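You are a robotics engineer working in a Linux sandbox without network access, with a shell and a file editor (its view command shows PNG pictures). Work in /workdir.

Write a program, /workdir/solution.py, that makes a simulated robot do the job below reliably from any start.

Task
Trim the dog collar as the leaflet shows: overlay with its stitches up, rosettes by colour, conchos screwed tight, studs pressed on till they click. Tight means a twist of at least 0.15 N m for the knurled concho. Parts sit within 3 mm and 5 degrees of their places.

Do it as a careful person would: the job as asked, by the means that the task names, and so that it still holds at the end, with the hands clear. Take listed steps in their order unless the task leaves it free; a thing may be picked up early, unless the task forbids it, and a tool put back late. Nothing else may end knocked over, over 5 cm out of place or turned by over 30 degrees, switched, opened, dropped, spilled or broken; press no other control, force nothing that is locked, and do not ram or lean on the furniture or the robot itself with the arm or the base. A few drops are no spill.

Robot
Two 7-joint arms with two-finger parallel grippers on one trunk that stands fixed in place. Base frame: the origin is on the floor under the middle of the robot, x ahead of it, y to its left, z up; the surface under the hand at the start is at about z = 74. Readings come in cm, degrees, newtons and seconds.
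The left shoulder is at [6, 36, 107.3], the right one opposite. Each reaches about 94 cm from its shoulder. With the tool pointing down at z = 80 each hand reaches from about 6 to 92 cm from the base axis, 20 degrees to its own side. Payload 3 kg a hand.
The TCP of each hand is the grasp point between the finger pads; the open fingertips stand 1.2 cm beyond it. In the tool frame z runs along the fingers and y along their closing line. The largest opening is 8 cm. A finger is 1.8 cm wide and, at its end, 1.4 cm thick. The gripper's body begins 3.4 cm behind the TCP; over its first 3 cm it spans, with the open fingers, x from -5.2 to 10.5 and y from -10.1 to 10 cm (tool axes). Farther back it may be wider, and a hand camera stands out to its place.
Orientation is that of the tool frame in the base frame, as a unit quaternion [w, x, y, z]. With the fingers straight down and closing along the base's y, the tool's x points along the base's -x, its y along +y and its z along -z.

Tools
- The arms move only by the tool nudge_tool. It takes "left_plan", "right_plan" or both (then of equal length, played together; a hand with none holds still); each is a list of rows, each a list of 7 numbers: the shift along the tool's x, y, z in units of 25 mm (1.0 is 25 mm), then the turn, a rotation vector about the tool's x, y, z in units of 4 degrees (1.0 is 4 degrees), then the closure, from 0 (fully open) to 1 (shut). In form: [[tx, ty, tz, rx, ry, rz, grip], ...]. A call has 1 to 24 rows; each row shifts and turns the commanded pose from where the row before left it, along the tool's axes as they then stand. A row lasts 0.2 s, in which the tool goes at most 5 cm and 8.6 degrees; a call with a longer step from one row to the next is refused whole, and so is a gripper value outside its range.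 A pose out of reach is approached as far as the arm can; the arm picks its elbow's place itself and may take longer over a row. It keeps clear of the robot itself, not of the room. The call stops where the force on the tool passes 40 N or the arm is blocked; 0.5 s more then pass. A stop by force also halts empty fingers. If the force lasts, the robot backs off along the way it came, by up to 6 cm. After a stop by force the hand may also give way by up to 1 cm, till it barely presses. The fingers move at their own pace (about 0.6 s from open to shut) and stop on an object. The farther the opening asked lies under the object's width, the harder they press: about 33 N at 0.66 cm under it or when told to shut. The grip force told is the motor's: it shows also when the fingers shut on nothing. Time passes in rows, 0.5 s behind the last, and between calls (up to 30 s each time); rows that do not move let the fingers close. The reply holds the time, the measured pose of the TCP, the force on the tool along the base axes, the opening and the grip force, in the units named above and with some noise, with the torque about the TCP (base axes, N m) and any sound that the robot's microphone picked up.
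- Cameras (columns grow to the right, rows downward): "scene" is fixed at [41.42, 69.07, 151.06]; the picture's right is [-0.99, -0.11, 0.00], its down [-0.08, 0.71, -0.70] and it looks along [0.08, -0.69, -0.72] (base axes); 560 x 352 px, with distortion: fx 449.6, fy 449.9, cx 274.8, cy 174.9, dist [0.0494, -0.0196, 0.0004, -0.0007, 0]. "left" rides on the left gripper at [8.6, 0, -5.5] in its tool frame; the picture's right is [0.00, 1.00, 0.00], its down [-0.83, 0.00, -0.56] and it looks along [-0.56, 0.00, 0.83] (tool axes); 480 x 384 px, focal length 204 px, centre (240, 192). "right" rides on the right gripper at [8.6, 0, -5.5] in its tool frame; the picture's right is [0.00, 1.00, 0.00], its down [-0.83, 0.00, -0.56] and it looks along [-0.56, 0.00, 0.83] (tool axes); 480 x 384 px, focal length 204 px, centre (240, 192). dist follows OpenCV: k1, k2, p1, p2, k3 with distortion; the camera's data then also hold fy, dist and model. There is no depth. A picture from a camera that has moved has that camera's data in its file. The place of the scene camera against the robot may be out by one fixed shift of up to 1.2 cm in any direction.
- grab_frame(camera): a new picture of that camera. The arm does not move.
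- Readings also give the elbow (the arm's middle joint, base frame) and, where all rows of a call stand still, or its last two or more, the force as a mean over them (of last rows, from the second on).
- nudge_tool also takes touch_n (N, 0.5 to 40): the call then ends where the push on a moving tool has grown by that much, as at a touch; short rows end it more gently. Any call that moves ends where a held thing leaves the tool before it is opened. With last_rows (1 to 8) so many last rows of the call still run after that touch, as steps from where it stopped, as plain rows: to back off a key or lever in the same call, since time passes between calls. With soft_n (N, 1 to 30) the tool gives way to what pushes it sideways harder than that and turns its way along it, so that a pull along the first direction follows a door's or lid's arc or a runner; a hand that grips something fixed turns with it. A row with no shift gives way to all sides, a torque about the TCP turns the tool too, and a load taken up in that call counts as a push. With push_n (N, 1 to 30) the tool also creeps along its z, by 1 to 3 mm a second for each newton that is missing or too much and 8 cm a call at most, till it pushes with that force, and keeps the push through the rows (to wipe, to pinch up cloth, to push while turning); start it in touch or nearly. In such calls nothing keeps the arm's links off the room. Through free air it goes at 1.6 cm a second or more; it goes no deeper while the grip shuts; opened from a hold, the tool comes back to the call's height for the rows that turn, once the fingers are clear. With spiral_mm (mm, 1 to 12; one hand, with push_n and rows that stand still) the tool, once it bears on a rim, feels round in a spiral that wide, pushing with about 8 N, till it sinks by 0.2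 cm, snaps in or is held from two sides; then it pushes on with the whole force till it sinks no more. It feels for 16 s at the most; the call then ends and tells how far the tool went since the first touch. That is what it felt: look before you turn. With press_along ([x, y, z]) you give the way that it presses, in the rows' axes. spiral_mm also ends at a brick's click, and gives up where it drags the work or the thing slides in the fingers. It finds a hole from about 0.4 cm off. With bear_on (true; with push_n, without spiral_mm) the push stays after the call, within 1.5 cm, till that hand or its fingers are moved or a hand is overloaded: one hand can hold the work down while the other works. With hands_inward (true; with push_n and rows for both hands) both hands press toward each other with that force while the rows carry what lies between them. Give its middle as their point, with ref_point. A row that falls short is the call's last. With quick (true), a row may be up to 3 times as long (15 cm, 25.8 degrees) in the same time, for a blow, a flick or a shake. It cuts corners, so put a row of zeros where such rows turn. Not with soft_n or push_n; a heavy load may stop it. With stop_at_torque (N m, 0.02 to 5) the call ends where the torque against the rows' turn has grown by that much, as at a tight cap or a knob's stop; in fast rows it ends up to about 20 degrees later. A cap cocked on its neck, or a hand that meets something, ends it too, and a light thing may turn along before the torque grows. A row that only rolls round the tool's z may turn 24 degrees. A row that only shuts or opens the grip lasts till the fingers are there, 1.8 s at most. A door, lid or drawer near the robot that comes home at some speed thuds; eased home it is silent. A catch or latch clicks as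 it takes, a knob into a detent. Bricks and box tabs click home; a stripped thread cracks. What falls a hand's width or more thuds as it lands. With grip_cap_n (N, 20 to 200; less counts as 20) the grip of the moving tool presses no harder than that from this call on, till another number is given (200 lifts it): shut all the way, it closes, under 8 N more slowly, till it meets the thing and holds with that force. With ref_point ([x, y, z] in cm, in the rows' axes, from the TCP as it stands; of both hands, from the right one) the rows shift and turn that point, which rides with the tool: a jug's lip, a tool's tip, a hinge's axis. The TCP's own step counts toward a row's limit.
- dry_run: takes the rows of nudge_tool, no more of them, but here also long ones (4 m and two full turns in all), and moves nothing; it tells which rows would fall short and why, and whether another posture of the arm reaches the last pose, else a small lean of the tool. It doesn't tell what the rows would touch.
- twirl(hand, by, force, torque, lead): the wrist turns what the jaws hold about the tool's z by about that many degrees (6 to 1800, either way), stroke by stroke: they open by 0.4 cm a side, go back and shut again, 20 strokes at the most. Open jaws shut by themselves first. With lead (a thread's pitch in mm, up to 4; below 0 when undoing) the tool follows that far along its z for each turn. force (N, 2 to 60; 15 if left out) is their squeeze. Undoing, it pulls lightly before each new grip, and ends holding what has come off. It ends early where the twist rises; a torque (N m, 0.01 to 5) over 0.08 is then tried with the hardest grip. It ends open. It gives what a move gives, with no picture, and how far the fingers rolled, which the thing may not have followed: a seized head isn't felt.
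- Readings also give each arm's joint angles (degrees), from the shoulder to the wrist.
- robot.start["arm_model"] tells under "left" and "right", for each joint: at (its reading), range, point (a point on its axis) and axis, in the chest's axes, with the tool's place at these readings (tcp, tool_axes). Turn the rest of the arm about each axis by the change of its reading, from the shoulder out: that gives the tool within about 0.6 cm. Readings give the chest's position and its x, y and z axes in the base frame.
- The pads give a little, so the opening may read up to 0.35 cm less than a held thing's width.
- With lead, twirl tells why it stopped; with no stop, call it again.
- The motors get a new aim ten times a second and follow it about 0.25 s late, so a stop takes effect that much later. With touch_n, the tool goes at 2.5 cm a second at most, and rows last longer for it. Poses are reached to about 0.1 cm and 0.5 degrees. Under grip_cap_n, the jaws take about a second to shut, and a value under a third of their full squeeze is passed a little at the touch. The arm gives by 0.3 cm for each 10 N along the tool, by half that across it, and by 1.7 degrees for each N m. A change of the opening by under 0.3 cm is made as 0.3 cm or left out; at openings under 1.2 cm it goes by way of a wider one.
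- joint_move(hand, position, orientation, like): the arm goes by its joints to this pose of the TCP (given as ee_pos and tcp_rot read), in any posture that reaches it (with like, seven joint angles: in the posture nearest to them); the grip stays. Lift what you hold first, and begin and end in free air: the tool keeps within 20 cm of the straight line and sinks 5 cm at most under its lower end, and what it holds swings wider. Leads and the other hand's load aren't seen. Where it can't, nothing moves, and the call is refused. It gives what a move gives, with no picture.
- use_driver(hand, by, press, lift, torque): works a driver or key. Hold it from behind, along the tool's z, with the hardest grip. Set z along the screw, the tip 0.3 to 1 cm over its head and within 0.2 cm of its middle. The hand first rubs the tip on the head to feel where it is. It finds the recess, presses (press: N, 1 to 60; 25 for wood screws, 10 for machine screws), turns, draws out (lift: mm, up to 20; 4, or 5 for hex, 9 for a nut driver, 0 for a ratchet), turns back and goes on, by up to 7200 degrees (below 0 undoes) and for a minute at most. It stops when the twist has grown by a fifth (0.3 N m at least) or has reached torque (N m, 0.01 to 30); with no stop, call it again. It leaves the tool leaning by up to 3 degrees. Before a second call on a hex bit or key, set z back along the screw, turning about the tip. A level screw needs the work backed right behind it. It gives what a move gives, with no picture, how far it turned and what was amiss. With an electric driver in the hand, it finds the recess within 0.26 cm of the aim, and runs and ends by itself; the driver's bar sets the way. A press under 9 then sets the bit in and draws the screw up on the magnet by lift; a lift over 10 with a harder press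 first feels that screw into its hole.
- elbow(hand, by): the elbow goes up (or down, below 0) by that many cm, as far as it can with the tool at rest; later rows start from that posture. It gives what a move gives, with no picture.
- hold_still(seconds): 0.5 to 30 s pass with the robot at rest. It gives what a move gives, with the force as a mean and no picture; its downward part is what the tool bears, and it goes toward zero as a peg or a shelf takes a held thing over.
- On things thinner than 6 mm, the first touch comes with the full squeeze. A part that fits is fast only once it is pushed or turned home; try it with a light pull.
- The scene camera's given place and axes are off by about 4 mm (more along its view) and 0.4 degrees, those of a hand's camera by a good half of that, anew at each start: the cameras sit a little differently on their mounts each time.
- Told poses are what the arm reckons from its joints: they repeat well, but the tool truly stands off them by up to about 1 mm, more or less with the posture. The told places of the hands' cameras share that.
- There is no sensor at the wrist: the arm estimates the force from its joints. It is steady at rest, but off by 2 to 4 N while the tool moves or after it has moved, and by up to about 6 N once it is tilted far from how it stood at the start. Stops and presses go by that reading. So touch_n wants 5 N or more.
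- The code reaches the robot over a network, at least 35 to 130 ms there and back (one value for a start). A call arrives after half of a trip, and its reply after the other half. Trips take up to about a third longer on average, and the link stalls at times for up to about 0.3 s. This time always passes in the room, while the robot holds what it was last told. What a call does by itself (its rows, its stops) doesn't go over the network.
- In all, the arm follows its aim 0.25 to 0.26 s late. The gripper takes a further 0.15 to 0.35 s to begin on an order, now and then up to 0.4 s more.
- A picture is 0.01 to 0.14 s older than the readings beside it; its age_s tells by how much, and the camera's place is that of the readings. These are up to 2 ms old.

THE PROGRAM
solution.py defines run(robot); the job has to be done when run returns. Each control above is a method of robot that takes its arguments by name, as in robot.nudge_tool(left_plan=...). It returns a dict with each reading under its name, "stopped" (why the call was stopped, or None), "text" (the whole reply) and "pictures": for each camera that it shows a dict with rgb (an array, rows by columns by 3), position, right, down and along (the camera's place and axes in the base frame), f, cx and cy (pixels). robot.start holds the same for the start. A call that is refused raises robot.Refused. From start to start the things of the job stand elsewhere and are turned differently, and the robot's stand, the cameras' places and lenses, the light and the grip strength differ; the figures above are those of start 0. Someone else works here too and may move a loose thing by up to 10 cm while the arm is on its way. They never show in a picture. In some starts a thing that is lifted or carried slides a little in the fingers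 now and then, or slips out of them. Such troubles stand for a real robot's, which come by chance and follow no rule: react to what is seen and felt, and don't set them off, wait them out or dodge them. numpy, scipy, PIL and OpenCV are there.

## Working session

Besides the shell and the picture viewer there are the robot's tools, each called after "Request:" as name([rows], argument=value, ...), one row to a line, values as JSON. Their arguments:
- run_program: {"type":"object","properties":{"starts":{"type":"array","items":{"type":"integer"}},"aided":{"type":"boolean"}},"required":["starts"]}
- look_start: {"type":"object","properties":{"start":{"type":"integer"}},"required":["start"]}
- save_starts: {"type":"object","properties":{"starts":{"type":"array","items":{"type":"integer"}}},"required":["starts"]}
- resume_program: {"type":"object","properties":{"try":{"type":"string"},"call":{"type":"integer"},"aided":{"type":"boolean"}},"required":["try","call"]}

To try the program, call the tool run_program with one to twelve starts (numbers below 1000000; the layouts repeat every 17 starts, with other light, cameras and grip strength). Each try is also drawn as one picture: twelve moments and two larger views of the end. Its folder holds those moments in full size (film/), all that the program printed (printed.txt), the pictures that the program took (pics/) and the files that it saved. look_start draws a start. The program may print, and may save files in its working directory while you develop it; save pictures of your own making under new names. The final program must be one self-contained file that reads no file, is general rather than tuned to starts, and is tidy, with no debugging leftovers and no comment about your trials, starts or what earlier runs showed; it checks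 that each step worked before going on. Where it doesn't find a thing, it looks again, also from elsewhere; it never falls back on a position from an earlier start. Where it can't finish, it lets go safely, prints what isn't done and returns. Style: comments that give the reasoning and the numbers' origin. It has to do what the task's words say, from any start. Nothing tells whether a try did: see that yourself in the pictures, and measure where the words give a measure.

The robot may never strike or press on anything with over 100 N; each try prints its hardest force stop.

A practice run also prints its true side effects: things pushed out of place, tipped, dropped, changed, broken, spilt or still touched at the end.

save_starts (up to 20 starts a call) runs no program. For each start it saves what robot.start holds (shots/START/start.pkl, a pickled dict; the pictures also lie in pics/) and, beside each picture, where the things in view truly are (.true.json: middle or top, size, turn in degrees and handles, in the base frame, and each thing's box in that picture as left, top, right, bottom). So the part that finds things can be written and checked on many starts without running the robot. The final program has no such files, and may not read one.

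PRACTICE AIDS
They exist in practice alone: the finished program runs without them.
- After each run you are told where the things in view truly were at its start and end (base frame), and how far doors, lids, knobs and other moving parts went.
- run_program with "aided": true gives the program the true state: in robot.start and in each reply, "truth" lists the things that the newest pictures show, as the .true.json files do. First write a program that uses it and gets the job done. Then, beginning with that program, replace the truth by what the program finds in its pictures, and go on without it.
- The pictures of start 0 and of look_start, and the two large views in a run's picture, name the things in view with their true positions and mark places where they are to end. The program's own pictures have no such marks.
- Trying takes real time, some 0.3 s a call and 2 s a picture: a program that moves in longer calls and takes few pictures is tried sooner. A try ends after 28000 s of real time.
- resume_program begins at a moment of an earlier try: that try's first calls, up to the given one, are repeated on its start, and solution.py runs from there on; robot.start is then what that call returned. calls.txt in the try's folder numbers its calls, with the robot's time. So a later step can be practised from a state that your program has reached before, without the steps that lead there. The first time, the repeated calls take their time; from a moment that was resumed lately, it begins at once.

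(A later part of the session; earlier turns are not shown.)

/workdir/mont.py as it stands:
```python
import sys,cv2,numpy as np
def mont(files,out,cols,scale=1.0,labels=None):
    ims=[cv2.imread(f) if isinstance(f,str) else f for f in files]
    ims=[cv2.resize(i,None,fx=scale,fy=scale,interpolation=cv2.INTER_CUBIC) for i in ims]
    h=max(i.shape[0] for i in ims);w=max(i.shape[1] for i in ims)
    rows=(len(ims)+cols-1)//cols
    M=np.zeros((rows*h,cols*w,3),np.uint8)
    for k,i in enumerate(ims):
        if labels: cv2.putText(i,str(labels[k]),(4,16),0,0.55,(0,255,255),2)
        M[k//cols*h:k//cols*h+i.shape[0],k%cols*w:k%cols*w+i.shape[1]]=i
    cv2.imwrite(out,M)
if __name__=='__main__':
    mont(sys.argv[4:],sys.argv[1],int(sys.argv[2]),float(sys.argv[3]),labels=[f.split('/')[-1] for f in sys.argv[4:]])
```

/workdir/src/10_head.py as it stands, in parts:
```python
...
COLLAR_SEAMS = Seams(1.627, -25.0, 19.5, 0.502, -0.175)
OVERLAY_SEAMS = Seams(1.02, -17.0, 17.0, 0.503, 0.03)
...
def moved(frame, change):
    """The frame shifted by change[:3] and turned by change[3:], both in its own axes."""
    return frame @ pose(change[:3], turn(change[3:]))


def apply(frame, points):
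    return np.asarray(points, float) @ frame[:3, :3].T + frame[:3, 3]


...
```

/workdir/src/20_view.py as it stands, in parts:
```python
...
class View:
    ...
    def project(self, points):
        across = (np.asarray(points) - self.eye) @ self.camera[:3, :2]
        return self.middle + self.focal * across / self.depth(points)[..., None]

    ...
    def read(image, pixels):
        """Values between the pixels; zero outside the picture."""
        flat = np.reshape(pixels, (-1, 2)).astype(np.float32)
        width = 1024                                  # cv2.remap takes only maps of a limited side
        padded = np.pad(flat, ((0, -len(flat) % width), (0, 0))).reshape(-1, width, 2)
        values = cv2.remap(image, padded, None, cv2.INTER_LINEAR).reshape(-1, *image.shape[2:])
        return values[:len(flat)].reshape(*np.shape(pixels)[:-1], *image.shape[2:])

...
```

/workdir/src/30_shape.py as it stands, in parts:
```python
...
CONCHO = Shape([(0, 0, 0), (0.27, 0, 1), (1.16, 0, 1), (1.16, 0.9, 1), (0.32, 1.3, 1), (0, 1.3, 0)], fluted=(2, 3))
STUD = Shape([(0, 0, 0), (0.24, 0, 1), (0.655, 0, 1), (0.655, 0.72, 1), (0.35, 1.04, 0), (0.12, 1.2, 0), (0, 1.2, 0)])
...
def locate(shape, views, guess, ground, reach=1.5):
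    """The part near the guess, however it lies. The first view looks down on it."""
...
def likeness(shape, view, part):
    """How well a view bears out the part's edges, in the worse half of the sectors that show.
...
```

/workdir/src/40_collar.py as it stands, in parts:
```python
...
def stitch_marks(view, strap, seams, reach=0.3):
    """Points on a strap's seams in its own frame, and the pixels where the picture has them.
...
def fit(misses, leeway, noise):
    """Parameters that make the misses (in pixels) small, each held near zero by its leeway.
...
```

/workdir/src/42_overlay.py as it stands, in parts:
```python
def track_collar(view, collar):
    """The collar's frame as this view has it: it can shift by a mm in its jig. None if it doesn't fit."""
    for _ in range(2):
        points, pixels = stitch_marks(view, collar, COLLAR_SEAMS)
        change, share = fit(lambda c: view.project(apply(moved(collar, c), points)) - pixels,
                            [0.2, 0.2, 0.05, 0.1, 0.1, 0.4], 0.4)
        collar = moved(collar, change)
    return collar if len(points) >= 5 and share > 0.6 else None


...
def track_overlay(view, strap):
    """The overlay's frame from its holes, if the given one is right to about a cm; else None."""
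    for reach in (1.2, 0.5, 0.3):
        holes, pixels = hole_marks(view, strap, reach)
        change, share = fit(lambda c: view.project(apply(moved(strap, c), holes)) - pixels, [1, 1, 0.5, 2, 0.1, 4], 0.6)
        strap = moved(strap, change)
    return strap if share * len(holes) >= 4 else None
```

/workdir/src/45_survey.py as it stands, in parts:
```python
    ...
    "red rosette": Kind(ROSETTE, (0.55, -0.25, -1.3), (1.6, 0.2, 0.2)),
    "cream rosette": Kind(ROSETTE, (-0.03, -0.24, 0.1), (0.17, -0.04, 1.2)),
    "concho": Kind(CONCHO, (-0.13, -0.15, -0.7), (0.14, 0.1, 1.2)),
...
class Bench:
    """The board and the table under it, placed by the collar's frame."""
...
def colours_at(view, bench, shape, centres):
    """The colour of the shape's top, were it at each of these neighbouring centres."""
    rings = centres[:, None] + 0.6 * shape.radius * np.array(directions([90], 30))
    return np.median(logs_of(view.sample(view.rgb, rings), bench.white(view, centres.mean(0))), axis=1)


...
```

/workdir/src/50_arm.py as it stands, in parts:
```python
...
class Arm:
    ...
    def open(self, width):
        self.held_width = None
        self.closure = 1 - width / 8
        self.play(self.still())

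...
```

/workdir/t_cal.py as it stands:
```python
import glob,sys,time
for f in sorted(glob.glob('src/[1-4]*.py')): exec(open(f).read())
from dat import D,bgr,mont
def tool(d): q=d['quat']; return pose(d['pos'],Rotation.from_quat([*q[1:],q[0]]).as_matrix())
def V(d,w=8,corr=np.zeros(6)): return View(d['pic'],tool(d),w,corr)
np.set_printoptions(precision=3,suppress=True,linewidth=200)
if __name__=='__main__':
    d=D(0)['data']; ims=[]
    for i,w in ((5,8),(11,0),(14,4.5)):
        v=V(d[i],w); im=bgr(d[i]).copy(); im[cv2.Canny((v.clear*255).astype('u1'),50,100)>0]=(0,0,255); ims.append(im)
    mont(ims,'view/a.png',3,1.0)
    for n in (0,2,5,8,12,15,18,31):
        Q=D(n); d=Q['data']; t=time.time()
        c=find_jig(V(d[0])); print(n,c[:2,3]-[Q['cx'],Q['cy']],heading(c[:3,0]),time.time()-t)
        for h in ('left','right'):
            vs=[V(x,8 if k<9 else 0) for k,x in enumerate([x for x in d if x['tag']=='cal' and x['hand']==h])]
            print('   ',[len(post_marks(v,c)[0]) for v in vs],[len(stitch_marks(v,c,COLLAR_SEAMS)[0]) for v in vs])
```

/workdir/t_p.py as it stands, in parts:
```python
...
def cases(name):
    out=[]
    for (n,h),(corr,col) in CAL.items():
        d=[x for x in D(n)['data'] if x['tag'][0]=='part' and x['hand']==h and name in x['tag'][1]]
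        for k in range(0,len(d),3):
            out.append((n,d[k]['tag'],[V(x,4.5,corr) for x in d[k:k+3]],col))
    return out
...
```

```bash
cd /workdir && cat > t_x.py <<'E'
from t_p import *
from multiprocessing import Pool
def one(a):
    name,shape,k=a; n,t,vs,col=cases(name)[k]; B=Bench(col)
    f=locate(shape,vs[:2],np.array(t[2])+[.3,-.2,0],B.ground)
    e=locate(shape,vs[:2],np.array(t[2])+[0,3.3,0],B.ground,0.8) if k%3==0 else None
    return name,n,t[3],[round(float(likeness(shape,v,f)),2) for v in vs],colours_at(vs[0],B,shape,f.centre[None])[0].round(2), e and [round(float(likeness(shape,v,e)),2) for v in vs]
J=[(nm,sh,k) for nm,sh in (('concho',CONCHO),('stud',STUD)) for k in range(len(cases(nm)))]
with Pool(2) as P:
    for r in P.map(one,J): print(*r)
E
OMP_NUM_THREADS=1 python3 t_x.py; python3 mont.py view/a.png 3 1 runs/012_start13/pics/{147,159,169,181,192,201}_left.png
```

```text
concho 0 180 [1.9, 1.13, 1.17] [-0.05  0.03  0.76] [0.0, -0.21, -0.27]
concho 0 45 [0.66, 0.68, 0.64] [-0.02 -0.03 -0.16] None
concho 0 0 [0.72, 0.54, 0.49] [ 0.06 -0.08  0.04] None
concho 2 0 [1.16, 0.91, 0.61] [ 0.02 -0.03  0.05] [0.0, 0.0, -0.11]
concho 2 0 [1.03, 0.64, 0.7] [ 0.02 -0.03  0.16] None
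concho 2 0 [1.01, 0.69, -0.06] [ 0.02 -0.03  0.33] None
concho 5 53 [0.56, 0.49, 0.58] [-0.   -0.04 -0.04] [0.01, -0.14, -0.1]
concho 5 0 [1.03, 0.78, 0.73] [ 0.02 -0.02  0.11] None
concho 5 0 [1.02, 0.57, 0.52] [ 0.02 -0.03  0.22] None
concho 8 0 [0.78, 0.6, 0.33] [ 0.02 -0.02  0.04] [0.0, 0.01, -0.22]
concho 8 0 [0.66, 0.55, 0.47] [ 0.03 -0.02  0.  ] None
concho 8 0 [0.6, 0.44, 0.31] [ 0.   -0.02  0.08] None
concho 12 180 [1.37, 0.85, 1.14] [-0.01  0.05  0.94] [0.06, 0.03, 0.03]
concho 12 0 [0.78, 0.68, 0.69] [ 0.02 -0.03  0.01] None
concho 12 0 [0.86, 0.25, 0.51] [ 0.02 -0.03  0.03] None
concho 15 0 [0.58, 0.58, 0.57] [ 0.02 -0.02 -0.16] [0.0, 0.05, 0.02]
concho 15 0 [0.77, 0.51, 0.53] [ 0.02 -0.03 -0.03] None
concho 15 0 [0.7, 0.51, 0.62] [ 0.03 -0.03 -0.14] None
concho 18 47 [0.55, 0.49, 0.3] [-0.03 -0.04  0.1 ] [-0.03, -0.03, -0.12]
concho 18 0 [0.48, 0.74, 0.43] [ 0.04 -0.05 -0.26] None
concho 18 0 [0.39, 0.46, 0.36] [ 0.04 -0.07 -0.18] None
concho 31 0 [1.01, 0.73, 0.71] [ 0.02 -0.03  0.17] [0.0, 0.03, -0.08]
concho 31 0 [1.25, 0.7, 0.59] [ 0.02 -0.03  0.18] None
concho 31 0 [0.86, 0.56, 0.71] [ 0.02 -0.02  0.13] None
stud 0 0 [1.43, 1.59, 0.85] [ 0.27 -0.72 -0.33] [-0.03, -0.03, -0.3]
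stud 0 0 [1.87, 1.22, 0.81] [ 0.26 -0.74 -0.1 ] None
stud 0 0 [1.8, 1.2, 0.99] [ 0.29 -0.75 -0.01] None
stud 2 90 [0.88, 0.58, 0.62] [ 0.27 -0.77 -0.21] [-0.11, -0.0, -0.04]
stud 2 0 [1.76, 0.8, 0.73] [ 0.25 -0.72 -0.09] None
stud 2 0 [1.88, 1.1, 0.7] [ 0.27 -0.76 -0.18] None
stud 5 0 [1.24, 1.02, 1.4] [ 0.28 -0.76 -0.49] [0.01, 0.02, 0.0]
stud 5 0 [1.18, 0.92, 1.39] [ 0.3  -0.78 -0.44] None
stud 5 0 [1.8, 1.04, 0.97] [ 0.29 -0.71  0.11] None
stud 8 0 [1.26, 0.88, 1.44] [ 0.28 -0.79 -0.59] [-0.01, -0.0, -0.09]
stud 8 0 [1.55, 1.27, 0.89] [ 0.27 -0.73 -0.  ] None
stud 8 0 [1.76, 1.16, 1.03] [ 0.28 -0.71 -0.02] None
stud 12 0 [1.57, 1.01, 0.12] [ 0.27 -0.69 -0.14] [0.01, -0.02, -0.2]
stud 12 0 [1.52, 0.92, 0.22] [ 0.26 -0.69  0.13] None
stud 12 0 [1.58, 0.67, 0.69] [ 0.29 -0.71  0.07] None
stud 15 0 [1.69, 1.1, 0.89] [ 0.26 -0.71 -0.14] [-0.02, 0.0, -0.0]
stud 15 0 [1.73, 1.14, 0.91] [ 0.28 -0.72 -0.03] None
stud 15 0 [1.78, 1.15, 0.83] [ 0.27 -0.73 -0.03] None
stud 18 0 [1.74, 1.07, 0.91] [ 0.22 -0.7  -0.25] [-0.01, 0.03, -0.01]
stud 18 0 [1.74, 1.13, 0.85] [ 0.27 -0.73 -0.3 ] None
stud 18 0 [1.61, 0.66, 0.84] [ 0.29 -0.7  -0.02] None
stud 31 0 [1.41, 0.76, 1.25] [ 0.29 -0.77 -0.44] [-0.01, 0.01, -0.03]
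stud 31 0 [1.82, 1.37, 0.83] [ 0.26 -0.7  -0.2 ] None
stud 31 0 [1.7, 0.74, 0.39] [ 0.27 -0.72  0.02] None
```

View /workdir/view/a.png

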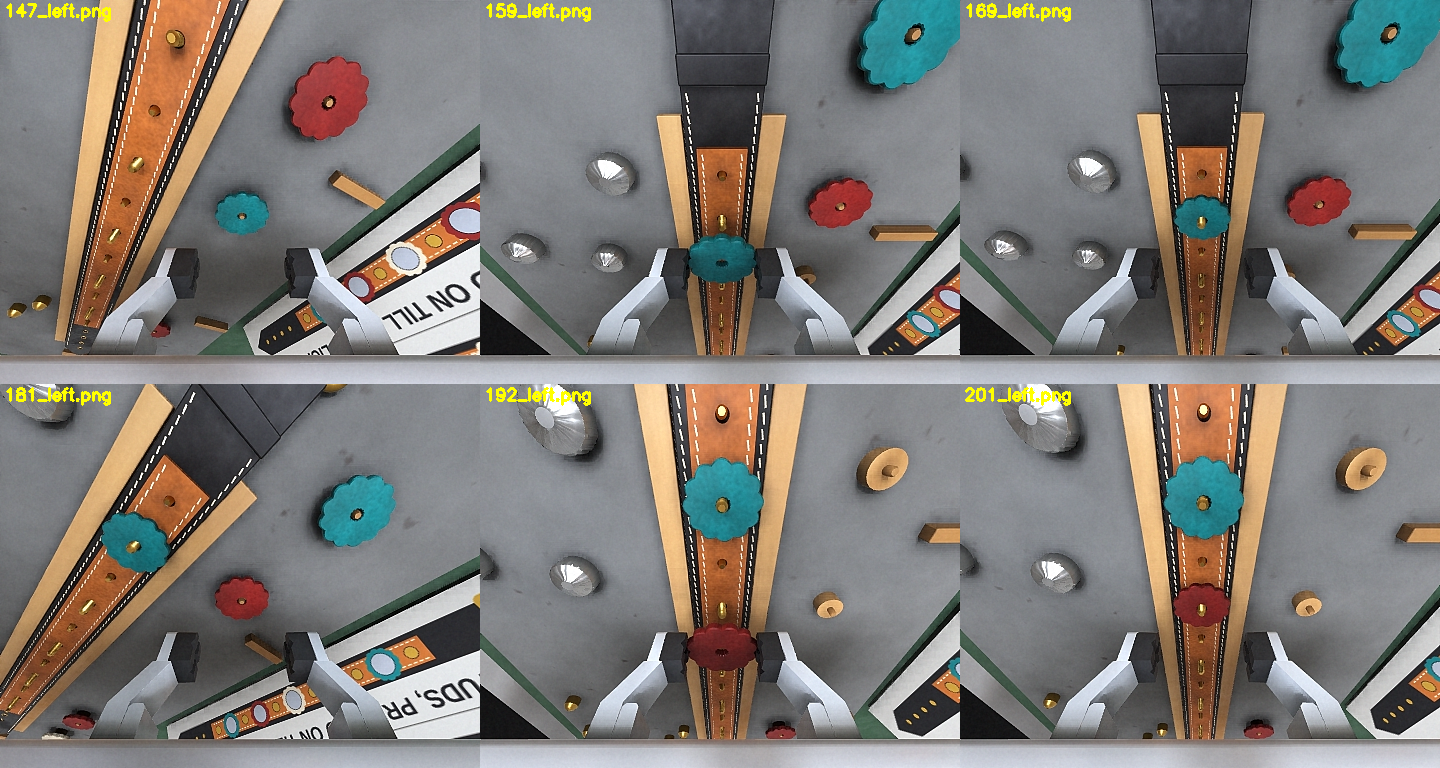

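```bash
cd /workdir && python3 - <<'E'
def sub(f,a,b,n=1):
    s=open(f).read(); assert a in s,(f,a); open(f,'w').write(s.replace(a,b,n))
def between(f,a,b,new):
    s=open(f).read(); i=s.index(a); j=s.index(b,i) if b else len(s); open(f,'w').write(s[:i]+new+s[j:])
between('src/40_collar.py','def track_collar',None,'''def track_seams(view, strap, seams):
    """A strap's frame from its stitches, if the given one is right to about 2 mm; else None."""
    # The collar lies flat in its jig, where it can shift by a mm. The overlay may hang askew.
    leeway = [0.2, 0.2, 0.05, 0.1, 0.1, 0.4] if seams is COLLAR_SEAMS else [0.2, 0.2, 0.1, 0.4, 0.1, 0.4]
    for _ in range(2):
        points, pixels = stitch_marks(view, strap, seams)
        change, share = fit(lambda c: view.project(apply(moved(strap, c), points)) - pixels, leeway, 0.4)
        strap = moved(strap, change)
    return strap if len(points) >= 5 and share > 0.6 else None


''')
sub('src/42_overlay.py','''    """The overlay's frame from its holes, if the given one is right to about a cm; else None."""''','''    """The overlay's frame, if the given one is right to about a cm and its stitches are up; else None.

    The holes find it. They read half a mm too near the camera, so the stitches have the last word.
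    """''')
sub('src/42_overlay.py','''    return strap if share * len(holes) >= 4 else None''','''    return track_seams(view, strap, OVERLAY_SEAMS) if share * len(holes) >= 4 else None''')
sub('src/45_survey.py','(-0.03, -0.24, 0.1), (0.17, -0.04, 1.2)','(-0.03, -0.3, -0.1), (0.2, -0.04, 1.2)')
E
grep -n "track_collar\|def logs_of" src/*.py; head -3 src/42_overlay.py; tail -5 src/40_collar.py
```

```text
src/42_overlay.py:1:def track_collar(view, collar):
src/42_overlay.py:11:def logs_of(rgb, white):
src/70_job.py:255:        collar = track_collar(view, arm.bench.collar)
src/70_job.py:299:        collar = track_collar(arm.look(), bench.collar)
def track_collar(view, collar):
    """The collar's frame as this view has it: it can shift by a mm in its jig. None if it doesn't fit."""
    for _ in range(2):
    middles = np.arange(-30, 31) + len(ys) // 2
    even = [np.maximum(-slope[i - widths], 0) @ np.maximum(slope[i + widths], 0) for i in middles]
    return ys[middles[np.argmax(even)]]

Traceback (most recent call last):
  File "<stdin>", line 5, in <module>
  File "<stdin>", line 4, in between
ValueError: substring not found
```

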